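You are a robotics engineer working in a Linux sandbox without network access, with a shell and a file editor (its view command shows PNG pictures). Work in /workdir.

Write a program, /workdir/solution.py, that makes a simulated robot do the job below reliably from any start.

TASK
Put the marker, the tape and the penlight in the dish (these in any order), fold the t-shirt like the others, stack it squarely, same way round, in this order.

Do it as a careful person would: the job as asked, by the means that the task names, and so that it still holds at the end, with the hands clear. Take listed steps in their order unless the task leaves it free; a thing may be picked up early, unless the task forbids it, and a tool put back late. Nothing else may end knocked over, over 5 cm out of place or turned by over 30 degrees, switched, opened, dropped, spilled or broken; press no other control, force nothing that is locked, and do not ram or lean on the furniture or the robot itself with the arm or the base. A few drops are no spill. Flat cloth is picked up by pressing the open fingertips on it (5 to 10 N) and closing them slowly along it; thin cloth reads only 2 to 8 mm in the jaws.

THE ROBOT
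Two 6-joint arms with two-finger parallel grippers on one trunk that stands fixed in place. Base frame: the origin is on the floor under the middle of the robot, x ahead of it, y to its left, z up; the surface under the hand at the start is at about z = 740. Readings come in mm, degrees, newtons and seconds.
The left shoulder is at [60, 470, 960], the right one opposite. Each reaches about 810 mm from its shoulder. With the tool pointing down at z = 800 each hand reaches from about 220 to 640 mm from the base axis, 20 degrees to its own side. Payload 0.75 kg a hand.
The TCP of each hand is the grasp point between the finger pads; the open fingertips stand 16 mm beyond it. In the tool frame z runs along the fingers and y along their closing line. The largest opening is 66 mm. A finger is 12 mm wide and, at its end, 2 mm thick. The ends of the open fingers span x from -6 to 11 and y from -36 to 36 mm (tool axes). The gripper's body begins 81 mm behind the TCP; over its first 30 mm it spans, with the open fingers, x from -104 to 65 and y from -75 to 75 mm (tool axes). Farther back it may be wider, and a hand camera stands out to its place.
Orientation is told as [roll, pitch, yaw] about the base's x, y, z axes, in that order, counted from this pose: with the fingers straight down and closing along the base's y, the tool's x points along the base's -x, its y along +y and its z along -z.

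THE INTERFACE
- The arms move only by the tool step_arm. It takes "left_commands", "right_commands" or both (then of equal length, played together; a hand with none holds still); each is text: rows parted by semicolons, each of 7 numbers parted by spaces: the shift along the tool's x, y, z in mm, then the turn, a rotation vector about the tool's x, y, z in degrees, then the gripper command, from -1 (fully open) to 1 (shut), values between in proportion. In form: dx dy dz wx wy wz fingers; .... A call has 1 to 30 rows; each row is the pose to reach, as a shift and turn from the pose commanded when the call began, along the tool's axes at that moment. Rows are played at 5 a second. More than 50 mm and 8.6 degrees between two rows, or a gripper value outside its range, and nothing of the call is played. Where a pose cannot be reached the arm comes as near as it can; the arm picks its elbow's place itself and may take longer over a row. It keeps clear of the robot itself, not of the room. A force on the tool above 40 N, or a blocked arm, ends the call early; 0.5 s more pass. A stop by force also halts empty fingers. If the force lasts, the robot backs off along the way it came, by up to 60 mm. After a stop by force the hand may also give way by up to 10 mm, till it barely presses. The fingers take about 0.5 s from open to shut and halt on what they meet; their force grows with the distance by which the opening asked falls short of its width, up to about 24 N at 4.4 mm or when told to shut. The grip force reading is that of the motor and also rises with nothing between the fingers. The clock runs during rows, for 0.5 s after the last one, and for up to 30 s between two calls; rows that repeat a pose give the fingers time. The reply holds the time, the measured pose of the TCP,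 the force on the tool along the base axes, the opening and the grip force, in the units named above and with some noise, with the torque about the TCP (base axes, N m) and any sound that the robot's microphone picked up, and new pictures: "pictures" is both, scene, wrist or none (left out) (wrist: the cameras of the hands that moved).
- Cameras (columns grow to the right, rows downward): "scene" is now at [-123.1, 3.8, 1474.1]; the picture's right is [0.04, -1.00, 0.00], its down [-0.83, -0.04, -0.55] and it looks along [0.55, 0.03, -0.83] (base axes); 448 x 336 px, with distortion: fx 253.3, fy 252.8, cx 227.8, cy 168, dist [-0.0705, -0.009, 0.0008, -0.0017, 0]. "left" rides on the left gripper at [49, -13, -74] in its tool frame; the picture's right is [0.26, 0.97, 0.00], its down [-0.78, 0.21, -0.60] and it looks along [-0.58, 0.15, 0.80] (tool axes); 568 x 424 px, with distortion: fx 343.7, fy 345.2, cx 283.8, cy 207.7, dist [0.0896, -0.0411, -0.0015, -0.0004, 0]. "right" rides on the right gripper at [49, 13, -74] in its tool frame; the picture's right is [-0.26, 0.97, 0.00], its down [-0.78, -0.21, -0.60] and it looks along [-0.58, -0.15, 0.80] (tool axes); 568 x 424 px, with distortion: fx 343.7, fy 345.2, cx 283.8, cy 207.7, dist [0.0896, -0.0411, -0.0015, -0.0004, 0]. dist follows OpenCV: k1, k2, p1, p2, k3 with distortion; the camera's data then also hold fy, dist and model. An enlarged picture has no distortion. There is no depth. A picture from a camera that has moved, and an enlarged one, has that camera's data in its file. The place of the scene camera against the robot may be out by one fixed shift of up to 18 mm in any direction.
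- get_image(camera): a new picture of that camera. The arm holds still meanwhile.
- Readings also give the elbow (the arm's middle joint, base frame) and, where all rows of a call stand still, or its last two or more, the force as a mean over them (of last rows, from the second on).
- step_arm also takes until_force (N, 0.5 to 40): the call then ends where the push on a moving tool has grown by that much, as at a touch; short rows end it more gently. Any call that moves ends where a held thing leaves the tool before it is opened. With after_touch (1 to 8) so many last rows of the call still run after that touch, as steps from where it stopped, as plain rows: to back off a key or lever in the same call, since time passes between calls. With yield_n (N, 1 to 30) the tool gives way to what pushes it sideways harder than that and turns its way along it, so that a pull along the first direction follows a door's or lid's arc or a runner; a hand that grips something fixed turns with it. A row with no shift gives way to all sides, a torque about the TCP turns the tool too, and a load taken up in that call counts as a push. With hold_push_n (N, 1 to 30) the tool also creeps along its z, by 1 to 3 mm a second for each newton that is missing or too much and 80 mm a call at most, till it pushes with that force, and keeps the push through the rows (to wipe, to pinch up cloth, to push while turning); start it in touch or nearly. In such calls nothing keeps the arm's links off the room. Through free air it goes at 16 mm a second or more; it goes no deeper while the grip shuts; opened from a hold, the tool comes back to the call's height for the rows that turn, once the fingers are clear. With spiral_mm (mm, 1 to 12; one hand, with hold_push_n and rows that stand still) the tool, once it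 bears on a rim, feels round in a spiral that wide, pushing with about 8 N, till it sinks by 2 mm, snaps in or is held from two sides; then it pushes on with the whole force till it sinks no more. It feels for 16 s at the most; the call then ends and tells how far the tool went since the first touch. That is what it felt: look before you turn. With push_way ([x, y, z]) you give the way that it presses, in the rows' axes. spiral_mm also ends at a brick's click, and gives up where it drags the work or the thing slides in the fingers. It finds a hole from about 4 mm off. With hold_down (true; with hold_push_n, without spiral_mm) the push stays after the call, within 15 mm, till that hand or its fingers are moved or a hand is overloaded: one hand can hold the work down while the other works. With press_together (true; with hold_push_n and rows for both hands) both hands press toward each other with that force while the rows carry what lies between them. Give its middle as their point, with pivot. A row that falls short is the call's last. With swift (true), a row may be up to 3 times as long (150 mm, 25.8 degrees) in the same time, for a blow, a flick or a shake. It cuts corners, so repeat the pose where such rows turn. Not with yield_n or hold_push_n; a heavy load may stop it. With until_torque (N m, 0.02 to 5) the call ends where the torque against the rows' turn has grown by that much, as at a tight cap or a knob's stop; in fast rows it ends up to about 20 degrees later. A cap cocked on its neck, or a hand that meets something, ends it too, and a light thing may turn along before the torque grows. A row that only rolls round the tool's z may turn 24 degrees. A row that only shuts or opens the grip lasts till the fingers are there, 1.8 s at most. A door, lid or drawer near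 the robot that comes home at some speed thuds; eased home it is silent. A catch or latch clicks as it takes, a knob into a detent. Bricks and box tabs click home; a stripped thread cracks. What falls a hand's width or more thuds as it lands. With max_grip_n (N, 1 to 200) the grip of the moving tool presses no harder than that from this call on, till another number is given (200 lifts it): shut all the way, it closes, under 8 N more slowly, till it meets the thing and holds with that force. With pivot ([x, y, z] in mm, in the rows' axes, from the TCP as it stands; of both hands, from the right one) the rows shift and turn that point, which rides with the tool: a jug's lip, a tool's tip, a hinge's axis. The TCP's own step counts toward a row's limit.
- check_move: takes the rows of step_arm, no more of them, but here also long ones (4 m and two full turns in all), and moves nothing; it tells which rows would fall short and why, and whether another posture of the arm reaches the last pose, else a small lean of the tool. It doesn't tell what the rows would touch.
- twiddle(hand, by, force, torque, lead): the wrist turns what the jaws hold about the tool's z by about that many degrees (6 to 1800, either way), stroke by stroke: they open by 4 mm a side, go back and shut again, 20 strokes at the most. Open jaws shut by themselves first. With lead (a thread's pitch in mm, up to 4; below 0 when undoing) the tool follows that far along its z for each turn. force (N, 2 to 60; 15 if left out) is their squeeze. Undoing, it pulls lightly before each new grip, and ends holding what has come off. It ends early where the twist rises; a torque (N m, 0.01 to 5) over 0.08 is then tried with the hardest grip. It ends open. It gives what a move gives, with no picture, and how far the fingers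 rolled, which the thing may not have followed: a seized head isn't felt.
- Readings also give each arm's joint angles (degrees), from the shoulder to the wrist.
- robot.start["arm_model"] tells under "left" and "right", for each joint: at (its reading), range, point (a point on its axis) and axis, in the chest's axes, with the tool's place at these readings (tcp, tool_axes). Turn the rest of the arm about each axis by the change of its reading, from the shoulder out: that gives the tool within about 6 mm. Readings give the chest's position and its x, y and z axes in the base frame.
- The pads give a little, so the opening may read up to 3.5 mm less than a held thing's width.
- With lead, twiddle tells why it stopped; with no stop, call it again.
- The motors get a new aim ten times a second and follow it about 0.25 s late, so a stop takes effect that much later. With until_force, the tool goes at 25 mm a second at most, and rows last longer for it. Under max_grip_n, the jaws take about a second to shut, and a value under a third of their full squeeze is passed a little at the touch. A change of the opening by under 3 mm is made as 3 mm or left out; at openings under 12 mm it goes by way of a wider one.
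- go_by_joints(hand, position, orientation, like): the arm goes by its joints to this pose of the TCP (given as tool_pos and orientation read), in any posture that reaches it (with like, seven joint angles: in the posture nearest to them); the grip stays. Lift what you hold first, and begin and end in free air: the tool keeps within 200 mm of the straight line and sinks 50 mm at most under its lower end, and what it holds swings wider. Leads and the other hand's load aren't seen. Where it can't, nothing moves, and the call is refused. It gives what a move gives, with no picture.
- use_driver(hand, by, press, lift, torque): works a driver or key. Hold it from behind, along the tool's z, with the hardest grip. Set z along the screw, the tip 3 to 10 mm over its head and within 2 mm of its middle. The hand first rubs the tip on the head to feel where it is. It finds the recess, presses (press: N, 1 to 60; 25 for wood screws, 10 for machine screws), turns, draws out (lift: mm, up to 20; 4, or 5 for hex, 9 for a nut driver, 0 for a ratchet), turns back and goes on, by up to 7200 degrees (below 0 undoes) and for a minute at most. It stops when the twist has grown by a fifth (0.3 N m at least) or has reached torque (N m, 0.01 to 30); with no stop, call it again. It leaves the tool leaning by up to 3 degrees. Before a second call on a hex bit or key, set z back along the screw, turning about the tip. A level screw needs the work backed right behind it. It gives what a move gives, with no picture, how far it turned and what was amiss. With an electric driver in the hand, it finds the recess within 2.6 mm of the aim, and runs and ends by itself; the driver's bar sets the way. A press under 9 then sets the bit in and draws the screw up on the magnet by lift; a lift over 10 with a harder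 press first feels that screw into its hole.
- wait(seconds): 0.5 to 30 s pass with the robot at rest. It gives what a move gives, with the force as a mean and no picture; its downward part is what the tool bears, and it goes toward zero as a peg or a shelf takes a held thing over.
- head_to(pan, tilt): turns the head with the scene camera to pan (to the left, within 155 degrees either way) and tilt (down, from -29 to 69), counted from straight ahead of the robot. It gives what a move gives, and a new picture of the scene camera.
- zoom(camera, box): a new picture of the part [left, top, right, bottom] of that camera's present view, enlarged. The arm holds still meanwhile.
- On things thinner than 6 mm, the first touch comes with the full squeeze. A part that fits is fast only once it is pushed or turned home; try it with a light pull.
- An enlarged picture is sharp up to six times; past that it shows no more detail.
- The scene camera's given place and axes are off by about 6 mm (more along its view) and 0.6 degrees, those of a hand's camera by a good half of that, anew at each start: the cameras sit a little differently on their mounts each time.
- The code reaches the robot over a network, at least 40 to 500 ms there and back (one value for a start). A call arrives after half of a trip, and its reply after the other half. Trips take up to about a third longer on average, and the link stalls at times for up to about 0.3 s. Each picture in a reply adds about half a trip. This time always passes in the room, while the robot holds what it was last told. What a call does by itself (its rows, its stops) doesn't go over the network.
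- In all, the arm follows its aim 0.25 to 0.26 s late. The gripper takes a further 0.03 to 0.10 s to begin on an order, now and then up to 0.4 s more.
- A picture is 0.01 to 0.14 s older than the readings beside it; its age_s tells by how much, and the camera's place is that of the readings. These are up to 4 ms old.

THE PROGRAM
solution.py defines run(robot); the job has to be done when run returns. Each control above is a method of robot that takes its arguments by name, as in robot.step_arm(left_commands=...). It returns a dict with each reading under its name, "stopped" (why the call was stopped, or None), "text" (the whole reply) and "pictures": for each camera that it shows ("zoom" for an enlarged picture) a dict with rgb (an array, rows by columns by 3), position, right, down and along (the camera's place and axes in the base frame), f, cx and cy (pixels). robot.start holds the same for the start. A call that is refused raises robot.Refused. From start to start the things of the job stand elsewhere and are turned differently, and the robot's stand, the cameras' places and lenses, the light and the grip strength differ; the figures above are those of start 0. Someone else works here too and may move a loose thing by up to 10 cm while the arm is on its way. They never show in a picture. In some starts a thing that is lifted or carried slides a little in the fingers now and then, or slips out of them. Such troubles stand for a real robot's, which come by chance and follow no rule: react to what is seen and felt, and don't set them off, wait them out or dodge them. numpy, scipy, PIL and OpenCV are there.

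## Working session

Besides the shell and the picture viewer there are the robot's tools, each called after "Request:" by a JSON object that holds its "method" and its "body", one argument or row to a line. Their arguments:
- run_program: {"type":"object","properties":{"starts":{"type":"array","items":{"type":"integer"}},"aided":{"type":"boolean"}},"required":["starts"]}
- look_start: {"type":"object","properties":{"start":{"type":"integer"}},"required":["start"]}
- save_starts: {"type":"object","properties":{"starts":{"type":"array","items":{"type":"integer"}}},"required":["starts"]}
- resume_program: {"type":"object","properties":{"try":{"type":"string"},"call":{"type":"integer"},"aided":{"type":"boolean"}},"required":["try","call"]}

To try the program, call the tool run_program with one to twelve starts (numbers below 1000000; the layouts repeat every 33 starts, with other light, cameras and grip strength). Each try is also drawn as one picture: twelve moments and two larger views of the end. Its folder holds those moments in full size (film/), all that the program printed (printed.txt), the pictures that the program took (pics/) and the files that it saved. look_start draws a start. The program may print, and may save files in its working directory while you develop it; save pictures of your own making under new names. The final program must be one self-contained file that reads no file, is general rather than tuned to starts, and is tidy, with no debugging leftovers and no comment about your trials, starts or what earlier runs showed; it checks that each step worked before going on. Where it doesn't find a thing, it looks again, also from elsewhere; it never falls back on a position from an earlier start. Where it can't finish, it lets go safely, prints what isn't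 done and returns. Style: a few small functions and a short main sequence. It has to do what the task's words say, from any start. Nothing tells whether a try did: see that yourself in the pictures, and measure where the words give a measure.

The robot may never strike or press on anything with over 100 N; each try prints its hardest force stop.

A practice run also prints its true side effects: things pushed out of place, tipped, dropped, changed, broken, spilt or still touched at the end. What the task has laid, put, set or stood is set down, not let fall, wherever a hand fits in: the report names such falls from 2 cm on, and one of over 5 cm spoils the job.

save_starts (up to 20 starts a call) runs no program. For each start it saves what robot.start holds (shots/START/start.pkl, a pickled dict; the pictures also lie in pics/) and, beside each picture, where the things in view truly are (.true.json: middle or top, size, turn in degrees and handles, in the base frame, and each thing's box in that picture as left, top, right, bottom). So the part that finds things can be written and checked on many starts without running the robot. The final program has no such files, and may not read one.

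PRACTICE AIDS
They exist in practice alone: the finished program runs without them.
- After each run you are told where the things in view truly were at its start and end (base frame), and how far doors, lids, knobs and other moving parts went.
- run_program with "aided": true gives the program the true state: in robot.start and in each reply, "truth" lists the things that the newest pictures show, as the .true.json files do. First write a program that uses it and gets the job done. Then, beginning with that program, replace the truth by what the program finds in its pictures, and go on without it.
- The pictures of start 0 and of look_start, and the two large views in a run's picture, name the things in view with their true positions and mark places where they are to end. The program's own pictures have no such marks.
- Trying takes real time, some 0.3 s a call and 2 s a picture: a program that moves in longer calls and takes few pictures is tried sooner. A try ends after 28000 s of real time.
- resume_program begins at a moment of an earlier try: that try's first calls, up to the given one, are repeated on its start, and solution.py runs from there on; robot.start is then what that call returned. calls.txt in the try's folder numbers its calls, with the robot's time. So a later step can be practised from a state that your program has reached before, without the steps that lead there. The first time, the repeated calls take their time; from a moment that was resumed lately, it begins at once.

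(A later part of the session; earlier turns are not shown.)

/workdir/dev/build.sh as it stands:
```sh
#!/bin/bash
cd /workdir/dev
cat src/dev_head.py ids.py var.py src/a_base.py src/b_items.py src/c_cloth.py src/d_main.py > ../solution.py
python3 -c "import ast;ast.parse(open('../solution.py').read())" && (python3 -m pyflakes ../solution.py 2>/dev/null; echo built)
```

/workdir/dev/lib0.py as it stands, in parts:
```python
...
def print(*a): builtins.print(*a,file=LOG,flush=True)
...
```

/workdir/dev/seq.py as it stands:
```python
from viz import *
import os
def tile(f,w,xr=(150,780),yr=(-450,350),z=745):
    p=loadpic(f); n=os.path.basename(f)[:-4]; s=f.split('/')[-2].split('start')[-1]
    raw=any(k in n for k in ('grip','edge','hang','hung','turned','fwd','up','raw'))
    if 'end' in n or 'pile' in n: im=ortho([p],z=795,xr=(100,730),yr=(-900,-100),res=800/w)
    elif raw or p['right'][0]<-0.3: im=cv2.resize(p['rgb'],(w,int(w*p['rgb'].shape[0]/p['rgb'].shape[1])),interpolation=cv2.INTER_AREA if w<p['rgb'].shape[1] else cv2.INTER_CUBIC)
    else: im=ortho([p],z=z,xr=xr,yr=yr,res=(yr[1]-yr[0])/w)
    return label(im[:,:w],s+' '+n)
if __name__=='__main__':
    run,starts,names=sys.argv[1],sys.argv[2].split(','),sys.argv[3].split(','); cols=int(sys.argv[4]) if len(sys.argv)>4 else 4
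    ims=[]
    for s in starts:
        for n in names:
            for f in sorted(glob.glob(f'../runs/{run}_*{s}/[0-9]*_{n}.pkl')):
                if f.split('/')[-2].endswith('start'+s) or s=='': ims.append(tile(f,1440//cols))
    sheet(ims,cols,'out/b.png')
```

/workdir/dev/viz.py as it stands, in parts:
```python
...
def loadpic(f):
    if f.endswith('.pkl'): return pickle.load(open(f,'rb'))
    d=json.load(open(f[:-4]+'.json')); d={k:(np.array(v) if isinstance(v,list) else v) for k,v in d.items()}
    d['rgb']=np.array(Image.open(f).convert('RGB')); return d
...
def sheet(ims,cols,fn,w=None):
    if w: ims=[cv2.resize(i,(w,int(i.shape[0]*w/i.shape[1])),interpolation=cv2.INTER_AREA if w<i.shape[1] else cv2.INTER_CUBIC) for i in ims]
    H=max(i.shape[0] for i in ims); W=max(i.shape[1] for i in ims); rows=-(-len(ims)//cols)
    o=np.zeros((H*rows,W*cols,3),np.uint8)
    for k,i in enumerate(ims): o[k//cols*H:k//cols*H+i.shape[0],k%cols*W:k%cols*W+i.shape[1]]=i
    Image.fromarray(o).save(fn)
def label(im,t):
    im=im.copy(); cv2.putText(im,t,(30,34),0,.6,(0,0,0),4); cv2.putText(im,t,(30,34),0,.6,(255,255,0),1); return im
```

View /workdir/dev/out/b.png

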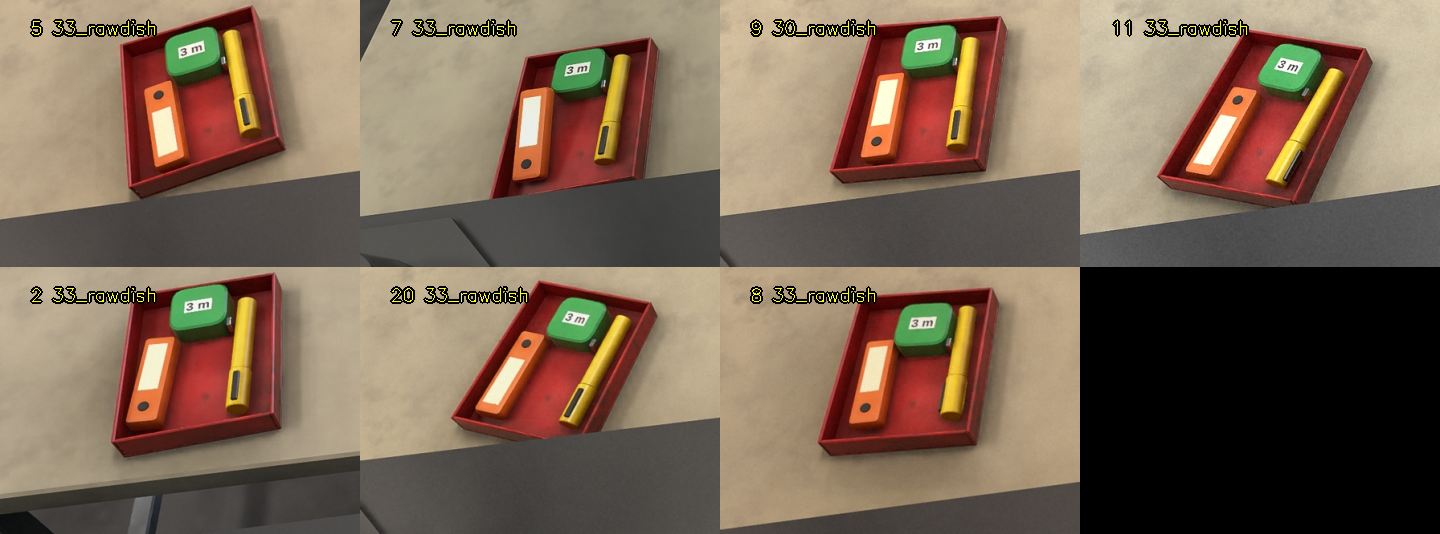

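```bash
cd /workdir/dev; python3 -c "
from viz import *
import glob
for f in sorted(glob.glob('../runs/015_start*/*_in_marker.pkl')):
    T=loadpic(f)['TRUTH']; d=T['dish']; a=np.radians((d['yaw']+90)%180-90); R=np.array([[np.cos(a),np.sin(a)],[-np.sin(a),np.cos(a)]])
    print(f[8:20],d['centre'][:2],round(np.degrees(a)),[(n[:3],np.round(R@(np.array(T[n]['centre'][:2])-d['centre'][:2])).astype(int).tolist(),int(T[n]['centre'][2]),int((T[n].get('yaw',0)-np.degrees(a)+90)%180-90)) for n in ('tape','penlight','marker') if n in T])
print(T['dish'],T['penlight'],T['tape'],T['marker'])
import pickle
s=pickle.load(open('../shots/0/start.pkl','rb'))
print([j['range'] for j in s['arm_model']['right']['joints']] if 'joints' in s['arm_model']['right'] else s['arm_model']['right'])
"; head -22 ../runs/015_start7/log.txt | cut -c1-200 | grep -v "joint 5"; grep "dish \[" ../runs/015_start*/log.txt | cut -c9-120
```

```text
015_start1/1 [316.0, 396.0] 87 [('tap', [2, -56], 757, 0), ('pen', [41, 20], 753, -86), ('mar', [-35, 3], 755, -90)]
015_start10/ [307.0, 385.0] 89 [('tap', [1, -41], 757, -1), ('pen', [47, 22], 753, 88), ('mar', [-41, 2], 755, -90)]
015_start11/ [325.0, 393.0] 75 [('tap', [-2, -49], 757, -4), ('pen', [38, 26], 753, -90), ('mar', [-42, 4], 753, 86)]
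015_start2/1 [400.0, 404.0] -83 [('tap', [-1, 56], 757, 0), ('pen', [-38, -15], 766, -90), ('mar', [37, -1], 755, 88)]
015_start20/ [304.0, 331.0] 71 [('tap', [0, -46], 757, 0), ('pen', [39, 24], 766, -90), ('mar', [-42, -2], 755, -90)]
015_start5/1 [314.0, 392.0] -80 [('tap', [4, 49], 757, 0), ('pen', [-35, -21], 753, -87), ('mar', [42, 3], 755, -88)]
015_start7/1 [290.0, 446.0] -86 [('tap', [-4, 56], 757, 0), ('pen', [-41, -14], 767, 88), ('mar', [34, 9], 755, 88)]
015_start8/1 [363.0, 378.0] 85 [('tap', [-6, -44], 757, -1), ('pen', [36, 15], 753, -88), ('mar', [-43, -6], 753, -88)]
015_start9/1 [319.0, 399.0] 84 [('tap', [-1, -52], 757, 3), ('pen', [35, 22], 753, -87), ('mar', [-40, 0], 755, -87)]
{'name': 'dish', 'centre': [319.0, 399.0, 755.0], 'size': [140.0, 170.0, 30.0], 'yaw': -96.0, 'tilt': 0, 'foot_top_z': [740.0, 770.0]} {'name': 'penlight', 'centre': [301.0, 436.0, 753.0], 'size': [96.0, 30.0, 19.0], 'yaw': 177.0, 'tilt': 0, 'foot_top_z': [744.0, 763.0]} {'name': 'tape', 'centre': [371.0, 393.0, 757.0], 'size': [57.0, 52.0, 26.0], 'yaw': -93.0, 'tilt': 0, 'foot_top_z': [744.0, 770.0]} {'name': 'marker', 'centre': [315.0, 359.0, 755.0], 'size': [127.0, 20.0, 22.0], 'yaw': 177.0, 'tilt': 0, 'foot_top_z': [744.0, 766.0]}
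{'at': [51.45, 13.56, 0.0, 81.13, 0.02, 86.26, 51.14], 'range': [[-175.0, 175.0], [-104.0, 70.0], [0.0, 0.0], [2.0, 178.0], [-175.0, 175.0], [-105.0, 126.0], [-175.0, 175.0]], 'point': [[60.0, -470.0, -48.1], [60.0, -470.0, 0.0], [60.0, -470.0, 0.0], [139.9, -369.7, 277.7], [264.1, -213.8, 261.3], [326.3, -135.9, 253.2], [325.1, -137.2, 148.4]], 'axis': [[0.0, 0.0, 1.0], [-0.782, 0.6232, 0.0], [0.0, 0.0, 0.0], [-0.782, 0.6232, 0.0], [0.6211, 0.7794, -0.0817], [-0.782, 0.6232, 0.0003], [-0.0106, -0.0128, -0.9999]], 'slides': [False, False, False, False, False, False, False], 'tcp': [324.2, -138.4, 53.4], 'tool_axes': [[-0.9999, -0.0045, 0.0099], [-0.0047, 0.9999, -0.0127], [-0.0098, -0.0127, -0.9999]]}
[  37] calib [10.2  5.2  2.2  0.1 -0.3  0.1] [[1.0, 0.0], [-1.0, -1.0], [-1.0, -1.0], [0.0, -0.0], [-2.0, -3.0], [1.0, 2.0], [0.0, 1.0], [0.0, 1.0]]
[  53] STOP 27.3 stopped in row 13 (right hand): the force on the tool changed by as much as was asked; the commanded pose now lies on the row's line, as far along as the tool got 17 [] {'right': (arr
[  53] pile top 776.3762573601975
[  59] pile [ 560. -536.] -0.1 [353. 279. 776.]
[  98] pile0 {'own': [[252, -242, 742], [181, 225, 750], [569, 330, 747], [679, -348, 744]], 'nec': [723.0, -9.0, 742.0], 'top': 784.0, 'cor': [[560, 339, 745], [181, 225, 750], [252, -242, 742], [679
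[ 153] dish [295. 444.] 4 445.9776360148899 [291.0, 439.0, 755.0]
[ 161] pick right tape [ 452. -320.] 98 (array([ 451., -320.]), 98) {'centre': [453.0, -322.0, 753.0], 'yaw': -82.0}
[ 168]  down [ 0.2 -0.2  1.2]
[ 175]  lifted True 53.8
[ 220]  set [419.   0.] 197 [2.4 2.1 5.2] 53.8
[ 342] pick left tape [430.   3.] 108 (array([426.,   3.]), 107) {'centre': [424.0, -1.0, 756.0], 'yaw': -73.0}
[ 362]  down [-0.4  1.4 -2.8]
[ 450]  lifted True 53.3
[ 474]  set [340. 452.] 5 [0.2 0.1 2.6] 53.3
[ 494] pick left penlight [488. 434.] 97 (array([488., 434.]), 98) {'centre': [487.0, 429.0, 749.0], 'yaw': 98.0}
[ 501]  down [-0.  -0.9 -1. ]
[ 508]  lifted True 29.0
[ 525] STOP 144.4 stopped in row 4 (left hand): the force on the tool passed its limit at 40 N (the readings are from after the stop); the commanded pose is now the measured one 4 [] {'left': (array([
[ 525]  set [268. 482.] 4 [ 3.  -0.8 10.2] 29.0
[ 543] pick right marker [ 273. -333.] 179 (array([ 273., -333.]), 178) {'centre': [269.0, -334.0, 751.0], 'yaw': -2.0}
[ 549]  down [0.1 0.4 0.6]
[ 556]  lifted True 15.8
015_start0/log.txt:[ 145] dish [319. 385.] 166 396.51550665493875 [320.0, 388.0, 755.0]
015_start1/log.txt:[ 157] dish [308. 396.] 180 395.7275955735547 [310.0, 390.0, 755.0]
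015_start1/log.txt:[2474] dish [311. 324.] 179 313.1213073730469 [313.0, 319.0, 755.0]
015_start10/log.txt:[ 134] dish [304. 385.] 179 396.06017497833795 [307.0, 389.0, 755.0]
015_start11/log.txt:[ 159] dish [325. 391.] 167 396.4358105234324 [325.0, 387.0, 755.0]
015_start11/log.txt:[3266] dish [313. 293.] 162 282.7908935546875 [311.0, 289.0, 755.0]
015_start12/log.txt:[ 159] dish [335. 442.] 173 444.3609921640113 [333.0, 439.0, 755.0]
015_start2/log.txt:[ 157] dish [405. 396.] 10 396.7306740499022 [405.0, 393.0, 755.0]
015_start2/log.txt:[3271] dish [394. 301.] 4 288.90673828125 [394.0, 297.0, 755.0]
015_start20/log.txt:[ 147] dish [306. 333.] 161 343.6910724439523 [306.0, 335.0, 755.0]
015_start20/log.txt:[3252] dish [298. 289.] 160 285.7224426269531 [298.0, 291.0, 755.0]
015_start3/log.txt:[ 157] dish [410. 383.] 13 396.014750513205 [413.0, 392.0, 755.0]
015_start5/log.txt:[ 131] dish [314. 387.] 10 395.40216104341476 [316.0, 391.0, 755.0]
015_start5/log.txt:[2987] dish [318. 277.] 13 269.42645263671875 [319.0, 280.0, 755.0]
015_start7/log.txt:[ 153] dish [295. 444.] 4 445.9776360148899 [291.0, 439.0, 755.0]
015_start7/log.txt:[4030] dish [295. 385.] 3 375.15576171875 [290.0, 380.0, 755.0]
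015_start8/log.txt:[ 134] dish [363. 375.] 174 392.26001589114094 [364.0, 384.0, 755.0]
015_start8/log.txt:[3165] dish [359. 273.] 177 270.53582763671875 [360.0, 281.0, 755.0]
015_start9/log.txt:[ 184] dish [319. 391.] 175 395.04797096956634 [320.0, 390.0, 755.0]
015_start9/log.txt:[3348] dish [319. 302.] 177 294.833251953125 [319.0, 301.0, 755.0]
```

```bash
cd /workdir/dev; sed -i "s/^SLOTS = .*/SLOTS = {'tape': (44, 1, 0), 'penlight': (-30, 43, 0), 'marker': (-6, -43, 0)}/" src/a_base.py; ./build.sh; python3 mock.py 1 12
```

```text
built
1 75 126.90000000000009
12 86 142.80000000000007
```

Request:
{"method": "run_program", "body": {
  "starts": [0,1,5,8,2,7,9,10,11,3,12,20],
  "aided": true
}}

```text
start 0: the program ran to its end; ended at 273 s after 214 calls; force stops 0; side effects: none; picture: runs/016_start0/film.png
truly, at the start (base frame, mm): marker middle [273.0, -326.0, 751.0], turned -13.0 degrees; dish top [314.0, 303.0, 744.0], turned -106.0 degrees; tape middle [431.0, -345.0, 753.0], turned -73.0 degrees; penlight middle [623.0, 333.0, 749.0], turned 114.0 degrees; work t-shirt middle [490.0, -58.0, 750.0], its own corners (two of the hem, then the upper outer ends) [[252.0, -292.0, 742.0], [181.0, 175.0, 750.0], [569.0, 280.0, 747.0], [679.0, -398.0, 744.0]], the middle of its top edge [723.0, -59.0, 742.0], 73% lying open; dish middle [314.0, 303.0, 755.0], turned -106.0 degrees
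truly, at the end (base frame, mm): marker middle [298.0, 271.0, 755.0], turned 165.0 degrees; dish top [311.0, 310.0, 744.0], turned -105.0 degrees; tape middle [355.0, 296.0, 757.0], turned -104.0 degrees; penlight middle [292.0, 354.0, 753.0], turned 167.0 degrees; work t-shirt middle [374.0, -572.0, 794.0], its own corners (two of the hem, then the upper outer ends) [[504.0, -548.0, 781.0], [459.0, -630.0, 792.0], [388.0, -571.0, 791.0], [426.0, -637.0, 780.0]], the middle of its top edge [513.0, -560.0, 781.0], 24% lying open; folded t-shirt middle [382.0, -586.0, 769.0], turned -89.0 degrees; folded t-shirt middle [400.0, -593.0, 749.0], turned -91.0 degrees

start 1: the program ran to its end; ended at 310 s after 214 calls; force stops 0; side effects: none; picture: runs/016_start1/film.png
truly, at the start (base frame, mm): marker middle [333.0, -344.0, 751.0], turned 27.0 degrees; dish top [308.0, 309.0, 744.0], turned -91.0 degrees; tape middle [462.0, -349.0, 753.0], turned -96.0 degrees; penlight middle [543.0, 386.0, 749.0], turned -2.0 degrees; work t-shirt middle [490.0, -58.0, 750.0], its own corners (two of the hem, then the upper outer ends) [[252.0, -292.0, 742.0], [181.0, 175.0, 750.0], [569.0, 280.0, 747.0], [679.0, -398.0, 744.0]], the middle of its top edge [723.0, -59.0, 742.0], 73% lying open; dish middle [308.0, 309.0, 755.0], turned -91.0 degrees
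truly, at the end (base frame, mm): marker middle [292.0, 282.0, 755.0], turned 177.0 degrees; dish top [301.0, 319.0, 744.0], turned -93.0 degrees; tape middle [348.0, 318.0, 757.0], turned -92.0 degrees; penlight middle [274.0, 357.0, 753.0], turned 0.0 degrees; work t-shirt middle [375.0, -580.0, 794.0], its own corners (two of the hem, then the upper outer ends) [[507.0, -539.0, 781.0], [478.0, -648.0, 788.0], [367.0, -688.0, 780.0], [425.0, -648.0, 780.0]], the middle of its top edge [535.0, -563.0, 792.0], 27% lying open; folded t-shirt middle [382.0, -586.0, 769.0], turned -89.0 degrees; folded t-shirt middle [400.0, -593.0, 749.0], turned -91.0 degrees

start 5: the program ran to its end; ended at 259 s after 222 calls; force stops 0; side effects: none; picture: runs/016_start5/film.png
truly, at the start (base frame, mm): marker middle [279.0, -356.0, 751.0], turned 4.0 degrees; dish top [315.0, 272.0, 744.0], turned -83.0 degrees; tape middle [470.0, -362.0, 753.0], turned -109.0 degrees; penlight middle [568.0, 382.0, 749.0], turned -2.0 degrees; work t-shirt middle [490.0, -58.0, 750.0], its own corners (two of the hem, then the upper outer ends) [[252.0, -292.0, 742.0], [181.0, 175.0, 750.0], [569.0, 280.0, 747.0], [679.0, -398.0, 744.0]], the middle of its top edge [723.0, -59.0, 742.0], 73% lying open; dish middle [315.0, 272.0, 755.0], turned -83.0 degrees
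truly, at the end (base frame, mm): marker middle [325.0, 238.0, 755.0], turned -167.0 degrees; dish top [321.0, 280.0, 744.0], turned -77.0 degrees; tape middle [363.0, 286.0, 757.0], turned -77.0 degrees; penlight middle [284.0, 313.0, 753.0], turned 14.0 degrees; work t-shirt middle [373.0, -561.0, 795.0], its own corners (two of the hem, then the upper outer ends) [[509.0, -491.0, 782.0], [441.0, -593.0, 791.0], [368.0, -569.0, 788.0], [394.0, -593.0, 780.0]], the middle of its top edge [539.0, -528.0, 783.0], 25% lying open; folded t-shirt middle [382.0, -586.0, 769.0], turned -89.0 degrees; folded t-shirt middle [400.0, -593.0, 749.0], turned -91.0 degrees

start 8: the program ran to its end; ended at 84 s after 88 calls; force stops 0; side effects: none; picture: runs/016_start8/film.png
truly, at the start (base frame, mm): marker middle [296.0, -342.0, 751.0], turned -32.0 degrees; dish top [356.0, 277.0, 744.0], turned -100.0 degrees; tape middle [476.0, -343.0, 753.0], turned -84.0 degrees; penlight middle [559.0, 372.0, 749.0], turned -119.0 degrees; work t-shirt middle [490.0, -58.0, 750.0], its own corners (two of the hem, then the upper outer ends) [[252.0, -292.0, 742.0], [181.0, 175.0, 750.0], [569.0, 280.0, 747.0], [679.0, -398.0, 744.0]], the middle of its top edge [723.0, -59.0, 742.0], 73% lying open; dish middle [356.0, 277.0, 755.0], turned -100.0 degrees
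truly, at the end (base frame, mm): marker middle [296.0, -342.0, 751.0], turned -32.0 degrees; dish top [362.0, 388.0, 744.0], turned -98.0 degrees; tape middle [419.0, -3.0, 769.0], turned -168.0 degrees; penlight middle [559.0, 372.0, 749.0], turned -119.0 degrees; work t-shirt middle [489.0, -56.0, 750.0], its own corners (two of the hem, then the upper outer ends) [[252.0, -292.0, 742.0], [181.0, 175.0, 750.0], [569.0, 280.0, 747.0], [678.0, -395.0, 744.0]], the middle of its top edge [724.0, -58.0, 742.0], 73% lying open; folded t-shirt middle [382.0, -586.0, 769.0], turned -89.0 degrees; folded t-shirt middle [400.0, -593.0, 749.0], turned -91.0 degrees
Not done: the tape is nowhere to be seen

start 2: the program ran to its end; ended at 286 s after 208 calls; force stops 0; side effects: none; picture: runs/016_start2/film.png
truly, at the start (base frame, mm): marker middle [390.0, -339.0, 751.0], turned 3.0 degrees; dish top [413.0, 285.0, 744.0], turned -76.0 degrees; tape middle [511.0, -370.0, 753.0], turned -51.0 degrees; penlight middle [606.0, 350.0, 749.0], turned 158.0 degrees; work t-shirt middle [590.0, -58.0, 750.0], its own corners (two of the hem, then the upper outer ends) [[352.0, -292.0, 742.0], [281.0, 175.0, 750.0], [669.0, 280.0, 747.0], [779.0, -398.0, 744.0]], the middle of its top edge [823.0, -59.0, 742.0], 73% lying open
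truly, at the end (base frame, mm): marker middle [389.0, 259.0, 753.0], turned 179.0 degrees; dish top [394.0, 299.0, 744.0], turned -88.0 degrees; tape middle [445.0, 302.0, 757.0], turned -88.0 degrees; penlight middle [367.0, 335.0, 753.0], turned -176.0 degrees; work t-shirt middle [477.0, -574.0, 796.0], its own corners (two of the hem, then the upper outer ends) [[587.0, -494.0, 783.0], [563.0, -616.0, 787.0], [507.0, -569.0, 793.0], [450.0, -533.0, 780.0]], the middle of its top edge [591.0, -491.0, 784.0], 25% lying open; folded t-shirt middle [482.0, -586.0, 769.0], turned -89.0 degrees; folded t-shirt middle [500.0, -593.0, 749.0], turned -91.0 degrees

start 7: the program ran to its end; ended at 346 s after 215 calls; force stops 1, the hardest at 40 N; side effects: none; picture: runs/016_start7/film.png
truly, at the start (base frame, mm): marker middle [269.0, -334.0, 751.0], turned -2.0 degrees; dish top [297.0, 370.0, 744.0], turned -84.0 degrees; tape middle [453.0, -322.0, 753.0], turned -82.0 degrees; penlight middle [487.0, 429.0, 749.0], turned 98.0 degrees; work t-shirt middle [490.0, -8.0, 750.0], its own corners (two of the hem, then the upper outer ends) [[252.0, -242.0, 742.0], [181.0, 225.0, 750.0], [569.0, 330.0, 747.0], [679.0, -348.0, 744.0]], the middle of its top edge [723.0, -9.0, 742.0], 73% lying open; dish middle [297.0, 370.0, 755.0], turned -84.0 degrees
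truly, at the end (base frame, mm): marker middle [292.0, 344.0, 755.0], turned -178.0 degrees; dish top [291.0, 382.0, 744.0], turned -88.0 degrees; tape middle [345.0, 383.0, 757.0], turned -91.0 degrees; penlight middle [265.0, 424.0, 753.0], turned 177.0 degrees; work t-shirt middle [367.0, -516.0, 794.0], its own corners (two of the hem, then the upper outer ends) [[496.0, -532.0, 782.0], [478.0, -591.0, 790.0], [386.0, -512.0, 791.0], [407.0, -583.0, 780.0]], the middle of its top edge [489.0, -473.0, 790.0], 25% lying open; folded t-shirt middle [382.0, -536.0, 769.0], turned -89.0 degrees; folded t-shirt middle [400.0, -543.0, 749.0], turned -91.0 degrees; dish middle [291.0, 382.0, 755.0], turned -88.0 degrees

start 9: the program ran to its end; ended at 360 s after 222 calls; force stops 0; side effects: none; picture: runs/016_start9/film.png
truly, at the start (base frame, mm): marker middle [306.0, -332.0, 751.0], turned -23.0 degrees; dish top [313.0, 294.0, 744.0], turned -98.0 degrees; tape middle [469.0, -342.0, 753.0], turned -92.0 degrees; penlight middle [603.0, 339.0, 749.0], turned 177.0 degrees; work t-shirt middle [490.0, -58.0, 750.0], its own corners (two of the hem, then the upper outer ends) [[252.0, -292.0, 742.0], [181.0, 175.0, 750.0], [569.0, 280.0, 747.0], [679.0, -398.0, 744.0]], the middle of its top edge [723.0, -59.0, 742.0], 73% lying open; dish middle [313.0, 294.0, 755.0], turned -98.0 degrees
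truly, at the end (base frame, mm): marker middle [313.0, 261.0, 755.0], turned 179.0 degrees; dish top [318.0, 301.0, 744.0], turned -93.0 degrees; tape middle [367.0, 299.0, 757.0], turned -90.0 degrees; penlight middle [295.0, 340.0, 753.0], turned -179.0 degrees; work t-shirt middle [366.0, -571.0, 795.0], its own corners (two of the hem, then the upper outer ends) [[491.0, -469.0, 798.0], [470.0, -665.0, 792.0], [385.0, -572.0, 790.0], [372.0, -510.0, 791.0]], the middle of its top edge [534.0, -578.0, 790.0], 25% lying open; folded t-shirt middle [382.0, -586.0, 769.0], turned -89.0 degrees; folded t-shirt middle [400.0, -593.0, 749.0], turned -91.0 degrees

start 10: the program ran to its end; ended at 289 s after 221 calls; force stops 0; side effects: none; picture: runs/016_start10/film.png
truly, at the start (base frame, mm): marker middle [321.0, -360.0, 751.0], turned -7.0 degrees; dish top [308.0, 309.0, 744.0], turned -90.0 degrees; tape middle [455.0, -359.0, 753.0], turned -78.0 degrees; penlight middle [507.0, 360.0, 749.0], turned 9.0 degrees; work t-shirt middle [490.0, -58.0, 750.0], its own corners (two of the hem, then the upper outer ends) [[252.0, -292.0, 742.0], [181.0, 175.0, 750.0], [569.0, 280.0, 747.0], [679.0, -398.0, 744.0]], the middle of its top edge [723.0, -59.0, 742.0], 73% lying open; dish middle [308.0, 309.0, 755.0], turned -90.0 degrees; folded t-shirt middle [382.0, -586.0, 769.0], turned -89.0 degrees; folded t-shirt middle [400.0, -593.0, 749.0], turned -91.0 degrees
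truly, at the end (base frame, mm): marker middle [292.0, 270.0, 755.0], turned 178.0 degrees; dish top [302.0, 313.0, 744.0], turned -92.0 degrees; tape middle [342.0, 309.0, 757.0], turned -93.0 degrees; penlight middle [275.0, 353.0, 753.0], turned -2.0 degrees; work t-shirt middle [372.0, -583.0, 796.0], its own corners (two of the hem, then the upper outer ends) [[507.0, -483.0, 797.0], [491.0, -692.0, 798.0], [425.0, -567.0, 781.0], [347.0, -523.0, 790.0]], the middle of its top edge [545.0, -560.0, 785.0], 26% lying open; folded t-shirt middle [382.0, -586.0, 769.0], turned -89.0 degrees; folded t-shirt middle [400.0, -593.0, 749.0], turned -91.0 degrees

start 11: the program ran to its end; ended at 335 s after 237 calls; force stops 1, the hardest at 45 N; side effects: none; picture: runs/016_start11/film.png
truly, at the start (base frame, mm): marker middle [270.0, -320.0, 751.0], turned 10.0 degrees; dish top [323.0, 278.0, 744.0], turned -99.0 degrees; tape middle [450.0, -333.0, 753.0], turned -97.0 degrees; penlight middle [519.0, 427.0, 749.0], turned 70.0 degrees; work t-shirt middle [490.0, -58.0, 750.0], its own corners (two of the hem, then the upper outer ends) [[252.0, -292.0, 742.0], [181.0, 175.0, 750.0], [569.0, 280.0, 747.0], [679.0, -398.0, 744.0]], the middle of its top edge [723.0, -59.0, 742.0], 73% lying open; dish middle [323.0, 278.0, 755.0], turned -99.0 degrees
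truly, at the end (base frame, mm): marker middle [289.0, 252.0, 755.0], turned 157.0 degrees; dish top [310.0, 288.0, 744.0], turned -108.0 degrees; tape middle [359.0, 273.0, 757.0], turned -110.0 degrees; penlight middle [299.0, 337.0, 753.0], turned -20.0 degrees; work t-shirt middle [366.0, -555.0, 793.0], its own corners (two of the hem, then the upper outer ends) [[495.0, -427.0, 797.0], [474.0, -672.0, 792.0], [392.0, -586.0, 780.0], [339.0, -460.0, 797.0]], the middle of its top edge [545.0, -552.0, 781.0], 29% lying open; folded t-shirt middle [381.0, -586.0, 769.0], turned -89.0 degrees; folded t-shirt middle [399.0, -592.0, 749.0], turned -91.0 degrees

start 3: the program ran to its end; ended at 141 s after 148 calls; force stops 0; side effects: none; picture: runs/016_start3/film.png
truly, at the start (base frame, mm): marker middle [372.0, -355.0, 751.0], turned -23.0 degrees; dish top [417.0, 321.0, 744.0], turned -78.0 degrees; tape middle [497.0, -373.0, 753.0], turned -81.0 degrees; penlight middle [583.0, 362.0, 749.0], turned -50.0 degrees; work t-shirt middle [590.0, -58.0, 750.0], its own corners (two of the hem, then the upper outer ends) [[352.0, -292.0, 742.0], [281.0, 175.0, 750.0], [669.0, 280.0, 747.0], [779.0, -398.0, 744.0]], the middle of its top edge [823.0, -59.0, 742.0], 73% lying open; dish middle [417.0, 321.0, 755.0], turned -78.0 degrees
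truly, at the end (base frame, mm): marker middle [372.0, -355.0, 751.0], turned -23.0 degrees; dish top [414.0, 392.0, 744.0], turned -77.0 degrees; tape middle [451.0, 394.0, 757.0], turned -76.0 degrees; penlight middle [566.0, 349.0, 755.0], turned -46.0 degrees; work t-shirt middle [589.0, -58.0, 750.0], its own corners (two of the hem, then the upper outer ends) [[352.0, -292.0, 742.0], [281.0, 175.0, 749.0], [669.0, 280.0, 747.0], [779.0, -398.0, 744.0]], the middle of its top edge [823.0, -59.0, 742.0], 73% lying open; dish middle [414.0, 392.0, 755.0], turned -77.0 degrees; folded t-shirt middle [481.0, -586.0, 769.0], turned -89.0 degrees; folded t-shirt middle [499.0, -592.0, 749.0], turned -91.0 degrees
Not done: the penlight could not be put in the dish

start 12: the program ran to its end; ended at 308 s after 222 calls; force stops 1, the hardest at 40 N; side effects: none; picture: runs/016_start12/film.png
truly, at the start (base frame, mm): marker middle [317.0, -276.0, 751.0], turned 7.0 degrees; dish top [337.0, 365.0, 744.0], turned -93.0 degrees; tape middle [498.0, -295.0, 753.0], turned -96.0 degrees; penlight middle [568.0, 401.0, 749.0], turned -8.0 degrees; work t-shirt middle [540.0, -8.0, 750.0], its own corners (two of the hem, then the upper outer ends) [[302.0, -242.0, 742.0], [231.0, 225.0, 750.0], [619.0, 330.0, 747.0], [729.0, -348.0, 744.0]], the middle of its top edge [773.0, -9.0, 742.0], 73% lying open; dish middle [337.0, 365.0, 755.0], turned -93.0 degrees
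truly, at the end (base frame, mm): marker middle [313.0, 338.0, 755.0], turned 166.0 degrees; dish top [326.0, 376.0, 744.0], turned -103.0 degrees; tape middle [379.0, 366.0, 757.0], turned -105.0 degrees; penlight middle [307.0, 420.0, 753.0], turned -13.0 degrees; work t-shirt middle [427.0, -522.0, 797.0], its own corners (two of the hem, then the upper outer ends) [[551.0, -401.0, 801.0], [474.0, -651.0, 789.0], [429.0, -591.0, 780.0], [447.0, -425.0, 798.0]], the middle of its top edge [582.0, -516.0, 781.0], 25% lying open; folded t-shirt middle [432.0, -536.0, 769.0], turned -89.0 degrees; folded t-shirt middle [450.0, -543.0, 749.0], turned -91.0 degrees; dish middle [326.0, 376.0, 755.0], turned -103.0 degrees

start 20: the program ran to its end; ended at 287 s after 223 calls; force stops 1, the hardest at 50 N; side effects: none; picture: runs/016_start20/film.png
truly, at the start (base frame, mm): marker middle [279.0, -379.0, 751.0], turned -5.0 degrees; dish top [302.0, 288.0, 744.0], turned -109.0 degrees; tape middle [401.0, -389.0, 753.0], turned -107.0 degrees; penlight middle [442.0, 269.0, 749.0], turned -94.0 degrees; work t-shirt middle [490.0, -108.0, 750.0], its own corners (two of the hem, then the upper outer ends) [[252.0, -342.0, 742.0], [181.0, 125.0, 750.0], [569.0, 230.0, 747.0], [679.0, -448.0, 744.0]], the middle of its top edge [723.0, -109.0, 742.0], 73% lying open; dish middle [302.0, 288.0, 755.0], turned -109.0 degrees; folded t-shirt middle [382.0, -636.0, 769.0], turned -89.0 degrees
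truly, at the end (base frame, mm): marker middle [275.0, 255.0, 755.0], turned 158.0 degrees; dish top [296.0, 292.0, 744.0], turned -111.0 degrees; tape middle [340.0, 274.0, 757.0], turned -111.0 degrees; penlight middle [284.0, 341.0, 753.0], turned -22.0 degrees; work t-shirt middle [358.0, -632.0, 797.0], its own corners (two of the hem, then the upper outer ends) [[478.0, -603.0, 793.0], [471.0, -708.0, 797.0], [376.0, -617.0, 794.0], [357.0, -606.0, 800.0]], the middle of its top edge [530.0, -645.0, 788.0], 23% lying open; folded t-shirt middle [382.0, -636.0, 769.0], turned -89.0 degrees; folded t-shirt middle [400.0, -643.0, 749.0], turned -91.0 degrees
```

```bash
cd /workdir/dev; python3 seq.py 016 0,1,5,2,7 half,flap,rawlift,dragged,end 5; cp out/b.png out/a.png; python3 seq.py 016 9,10,11,12,20 half,flap,dragged,end 4
```

```text
(no output)
```

View /workdir/dev/out/a.png

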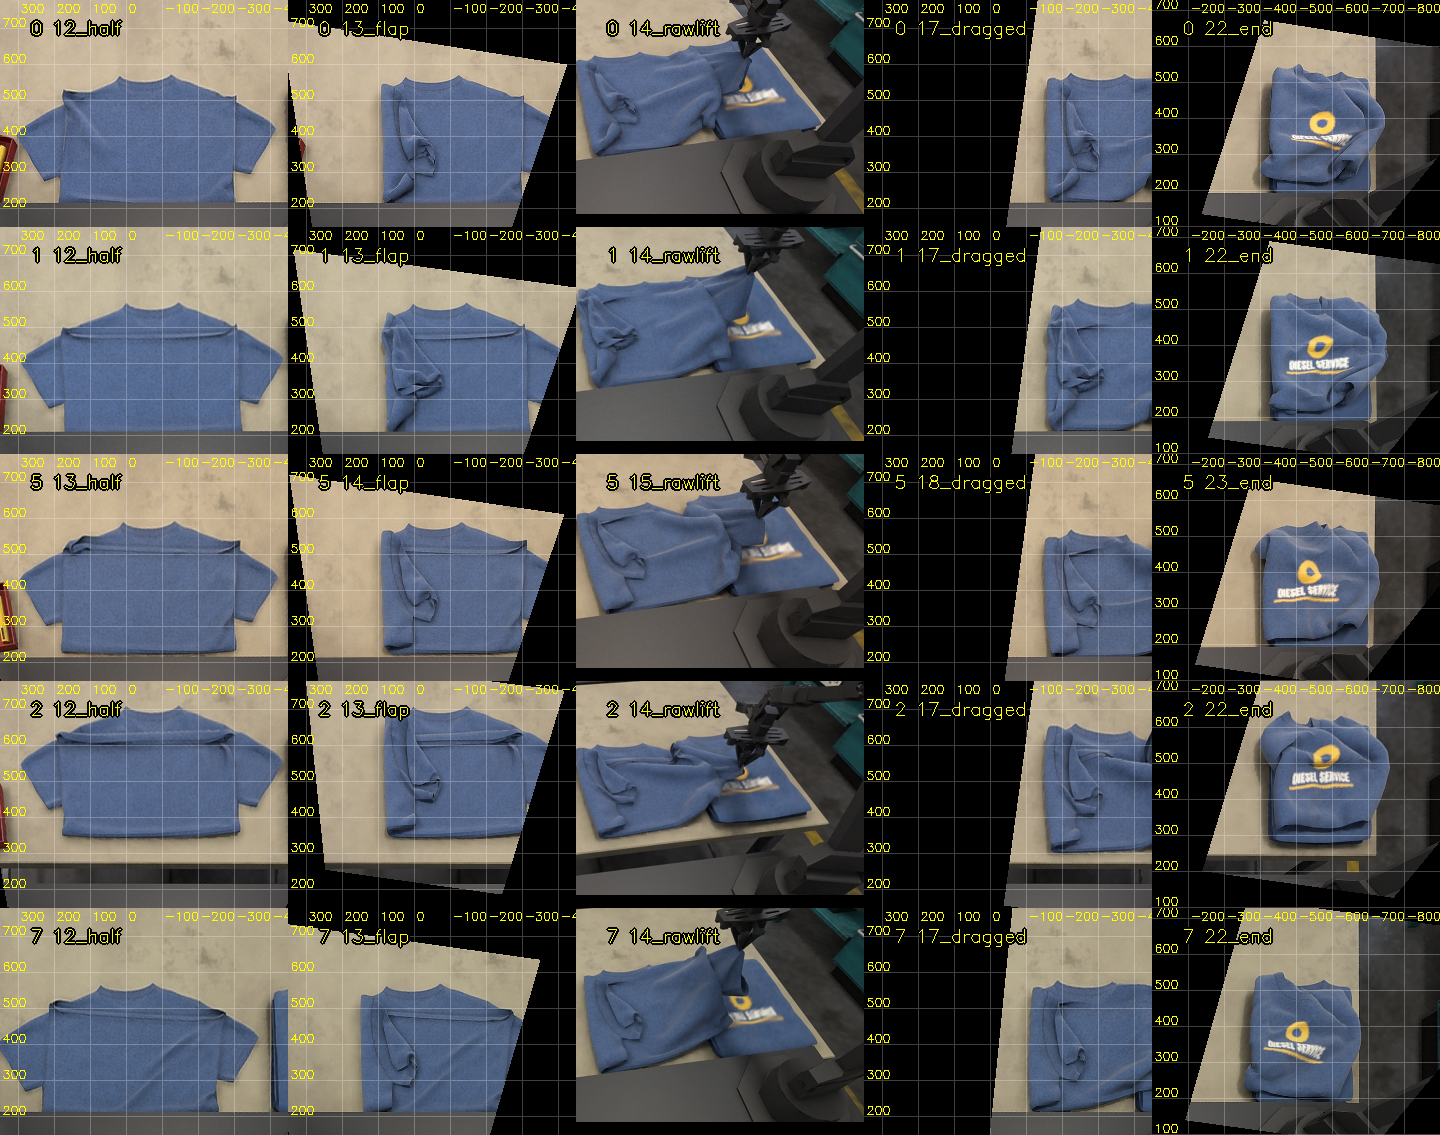

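View /workdir/dev/out/b.png

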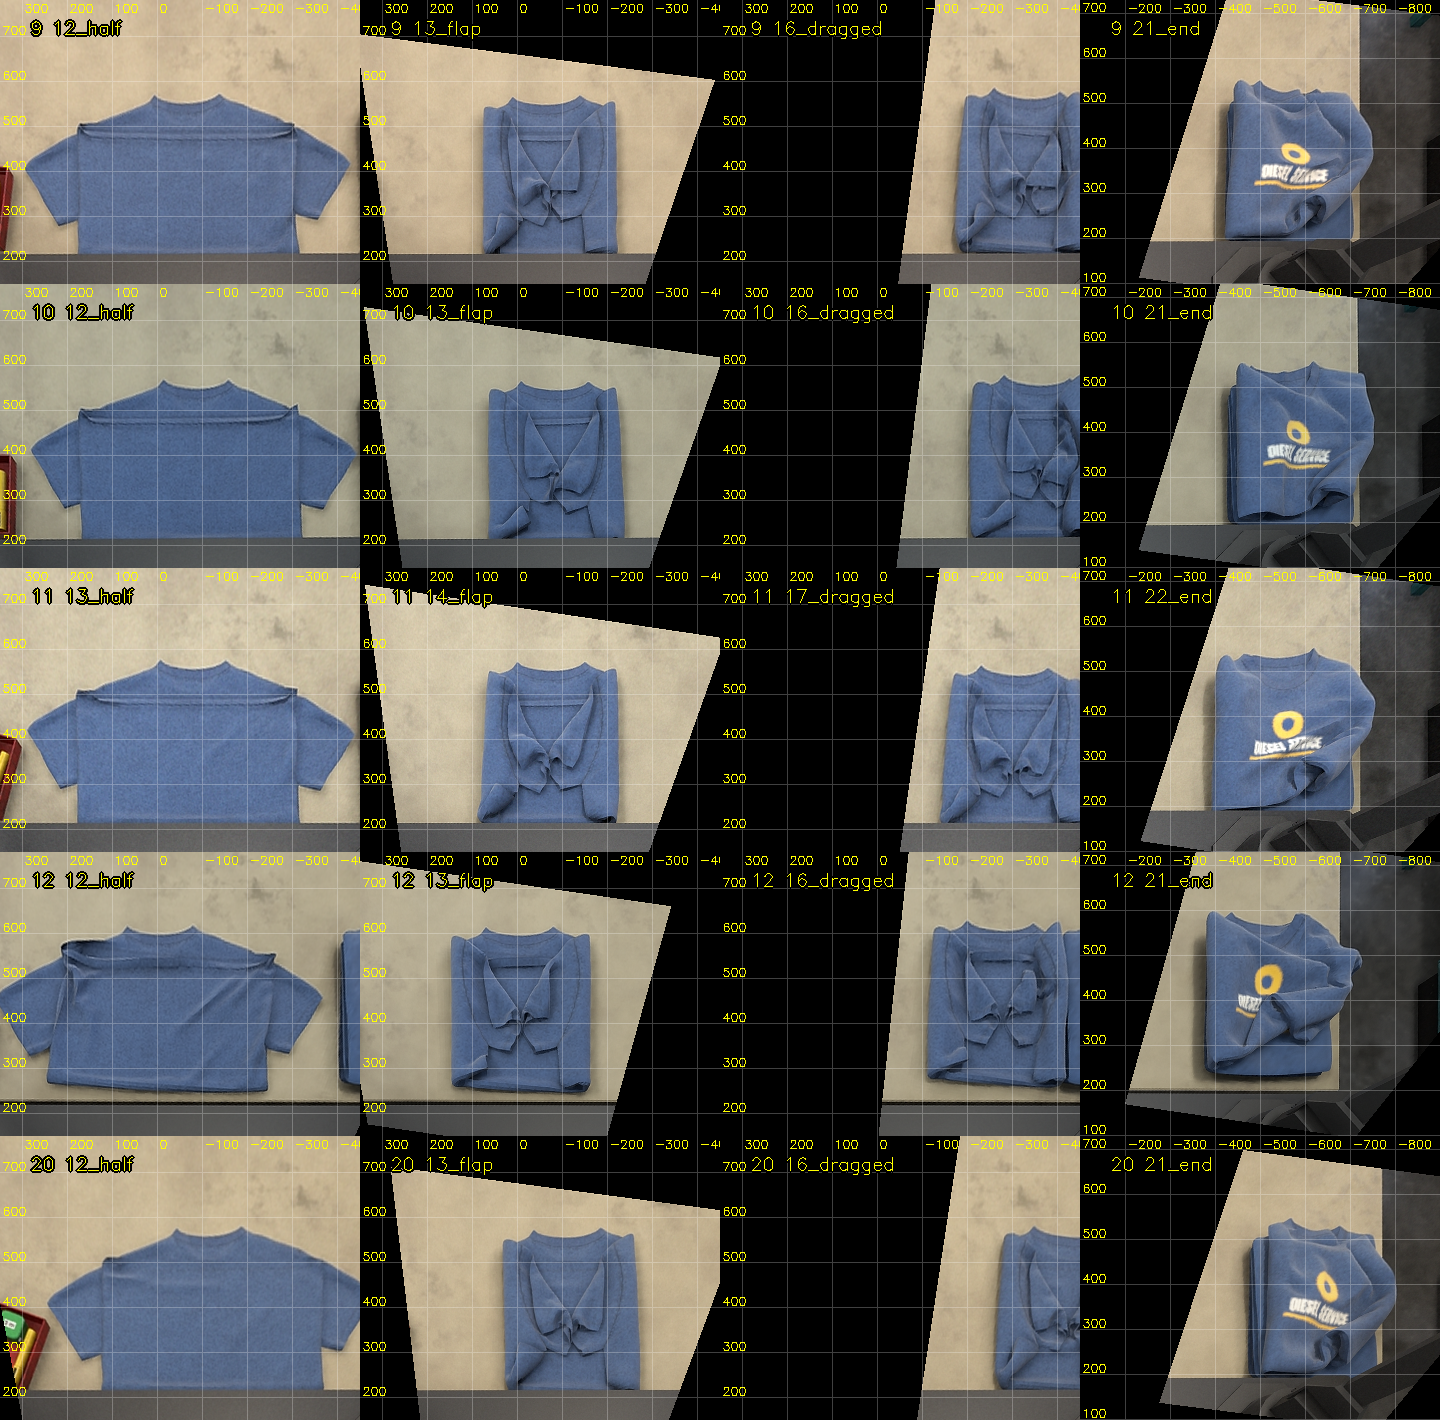

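```bash
cd /workdir/dev; for s in 8 3; do cut -c1-190 ../runs/016_start$s/log.txt | tail -n +5; done; grep -h "STOP" ../runs/016_start*/log.txt | grep -v "as much as was asked" | sed 's/(the readings are from after the stop); the commanded pose is now the measured one//; s/approached as far as the arm can//' | cut -c1-260 | head -30; python3 - <<'E'
from viz import *
ims=[]
for f in sorted(glob.glob('../runs/016_start8/*_pick*.pkl'))+sorted(glob.glob('../runs/016_start3/*_pick_pen*.pkl'))[:6]:
    ims.append(label(loadpic(f)['rgb'],f[17:-4]))
sheet(ims,5,'out/b.png',288)
E
```

```text
[  53] dish [360. 381.] 173 393.01149201411835 [362.0, 388.0, 755.0]
[  56] pick right tape [ 477. -342.] 97 (array([ 476., -342.]), 96) {'centre': [476.0, -343.0, 753.0], 'yaw': -84.0}
[  63]  down [-0.1 -0.3 -0.4]
[  67]  lifted True 54.5
[  77]  set [413.  -4.] 197 [1.8 0.3 4.6] 54.5
[ 118] pick left tape [420.  -8.] 108 (array([418.,  -8.]), 108) {'centre': [417.0, -8.0, 756.0], 'yaw': -74.0}
[ 135]  down [-0.3 -3.8  3.8]
[ 154]  lifted False 26.0
[ 195] FAILED the tape is nowhere to be seen
[  50] dish [412. 383.] 13 395.83970482999246 [414.0, 392.0, 755.0]
[  54] pick right tape [ 495. -372.] 98 (array([ 494., -372.]), 99) {'centre': [497.0, -373.0, 753.0], 'yaw': -81.0}
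[  57]  down [-1.3 -0.4  1.2]
[  60]  lifted True 55.1
[  86]  set [395.  18.] 198 [2.1 1.4 4.8] 55.1
[ 137] pick left tape [406.  18.] 110 (array([402.,  17.]), 109) {'centre': [403.0, 20.0, 756.0], 'yaw': -71.0}
[ 143]  down [ 0.4 -1.   0.2]
[ 174]  lifted True 53.3
[ 188]  set [455. 394.] 13 [ 0.2 -1.3  2. ] 53.3
[ 198] pick left penlight [579. 353.] 132 (array([578., 352.]), 130) {'centre': [583.0, 362.0, 749.0], 'yaw': -50.0}
[ 202]  down [0.2 2.9 1.1]
[ 204]  lifted False 18.2
[ 211] pick left penlight [577. 352.] 133 (array([577., 352.]), 133) {'centre': [577.0, 359.0, 755.0], 'yaw': -47.0}
[ 215]  down [ 0.7 -0.4 -0.3]
[ 217]  lifted False 17.9
[ 223] pick left penlight [576. 351.] 133 (array([576., 350.]), 133) {'centre': [575.0, 358.0, 755.0], 'yaw': -47.0}
[ 226]  down [-1.3 -0.3 -0.9]
[ 228]  lifted False 18.2
[ 235] pick left penlight [573. 348.] 134 (array([573., 348.]), 134) {'centre': [572.0, 355.0, 755.0], 'yaw': -47.0}
[ 238]  down [ 0.7 -0.2 -0.6]
[ 239]  lifted False 18.2
[ 247] pick left penlight [572. 346.] 133 (array([572., 347.]), 135) {'centre': [571.0, 353.0, 755.0], 'yaw': -47.0}
[ 250]  down [ 1.   1.9 -0.9]
[ 252]  lifted False 18.2
[ 259] pick left penlight [572. 347.] 133 (array([572., 347.]), 133) {'centre': [572.0, 354.0, 755.0], 'yaw': -47.0}
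[ 263]  down [-0.  -1.2  0.8]
[ 264]  lifted False 18.2
[ 272] pick left penlight [569. 344.] 133 (array([569., 344.]), 134) {'centre': [568.0, 352.0, 755.0], 'yaw': -47.0}
[ 275]  down [-0.8 -0.1  0.6]
[ 276]  lifted False 18.2
[ 281] FAILED the penlight could not be put in the dish
[ 187] STOP 102.4 stopped in row 7 (left hand): the held thing left the tool; the commanded pose is now the measured one 12 [] {'left': (array([304., 440., 786.]), array([94., -5.,  6.]))}
[ 211] STOP 123.3 stopped in row 4 (left hand): the force on the tool passed its limit at 45 N  4 [] {'left': (array([300., 439., 741.]), array([ 7., -1., 11.]))}
[ 220] STOP 98.5 stopped in row 4 (left hand): the force on the tool passed its limit at 40 N  4 [] {'left': (array([308., 492., 741.]), array([ 3., -6., 10.]))}
[ 363] STOP 160.2 stopped in row 1 (right hand): the force on the tool passed its limit at 50 N  2 [] {'left': (array([264.,  96., 733.]), array([ 4., -2., 10.])), 'right': (array([ 274., -314.,  734.]), array([ 4., -1.,  7.]))}
[ 228] STOP 122.2 stopped in row 4 (left hand): the force on the tool passed its limit at 40 N  4 [] {'left': (array([258., 490., 745.]), array([ 2., -2., 17.]))}
```

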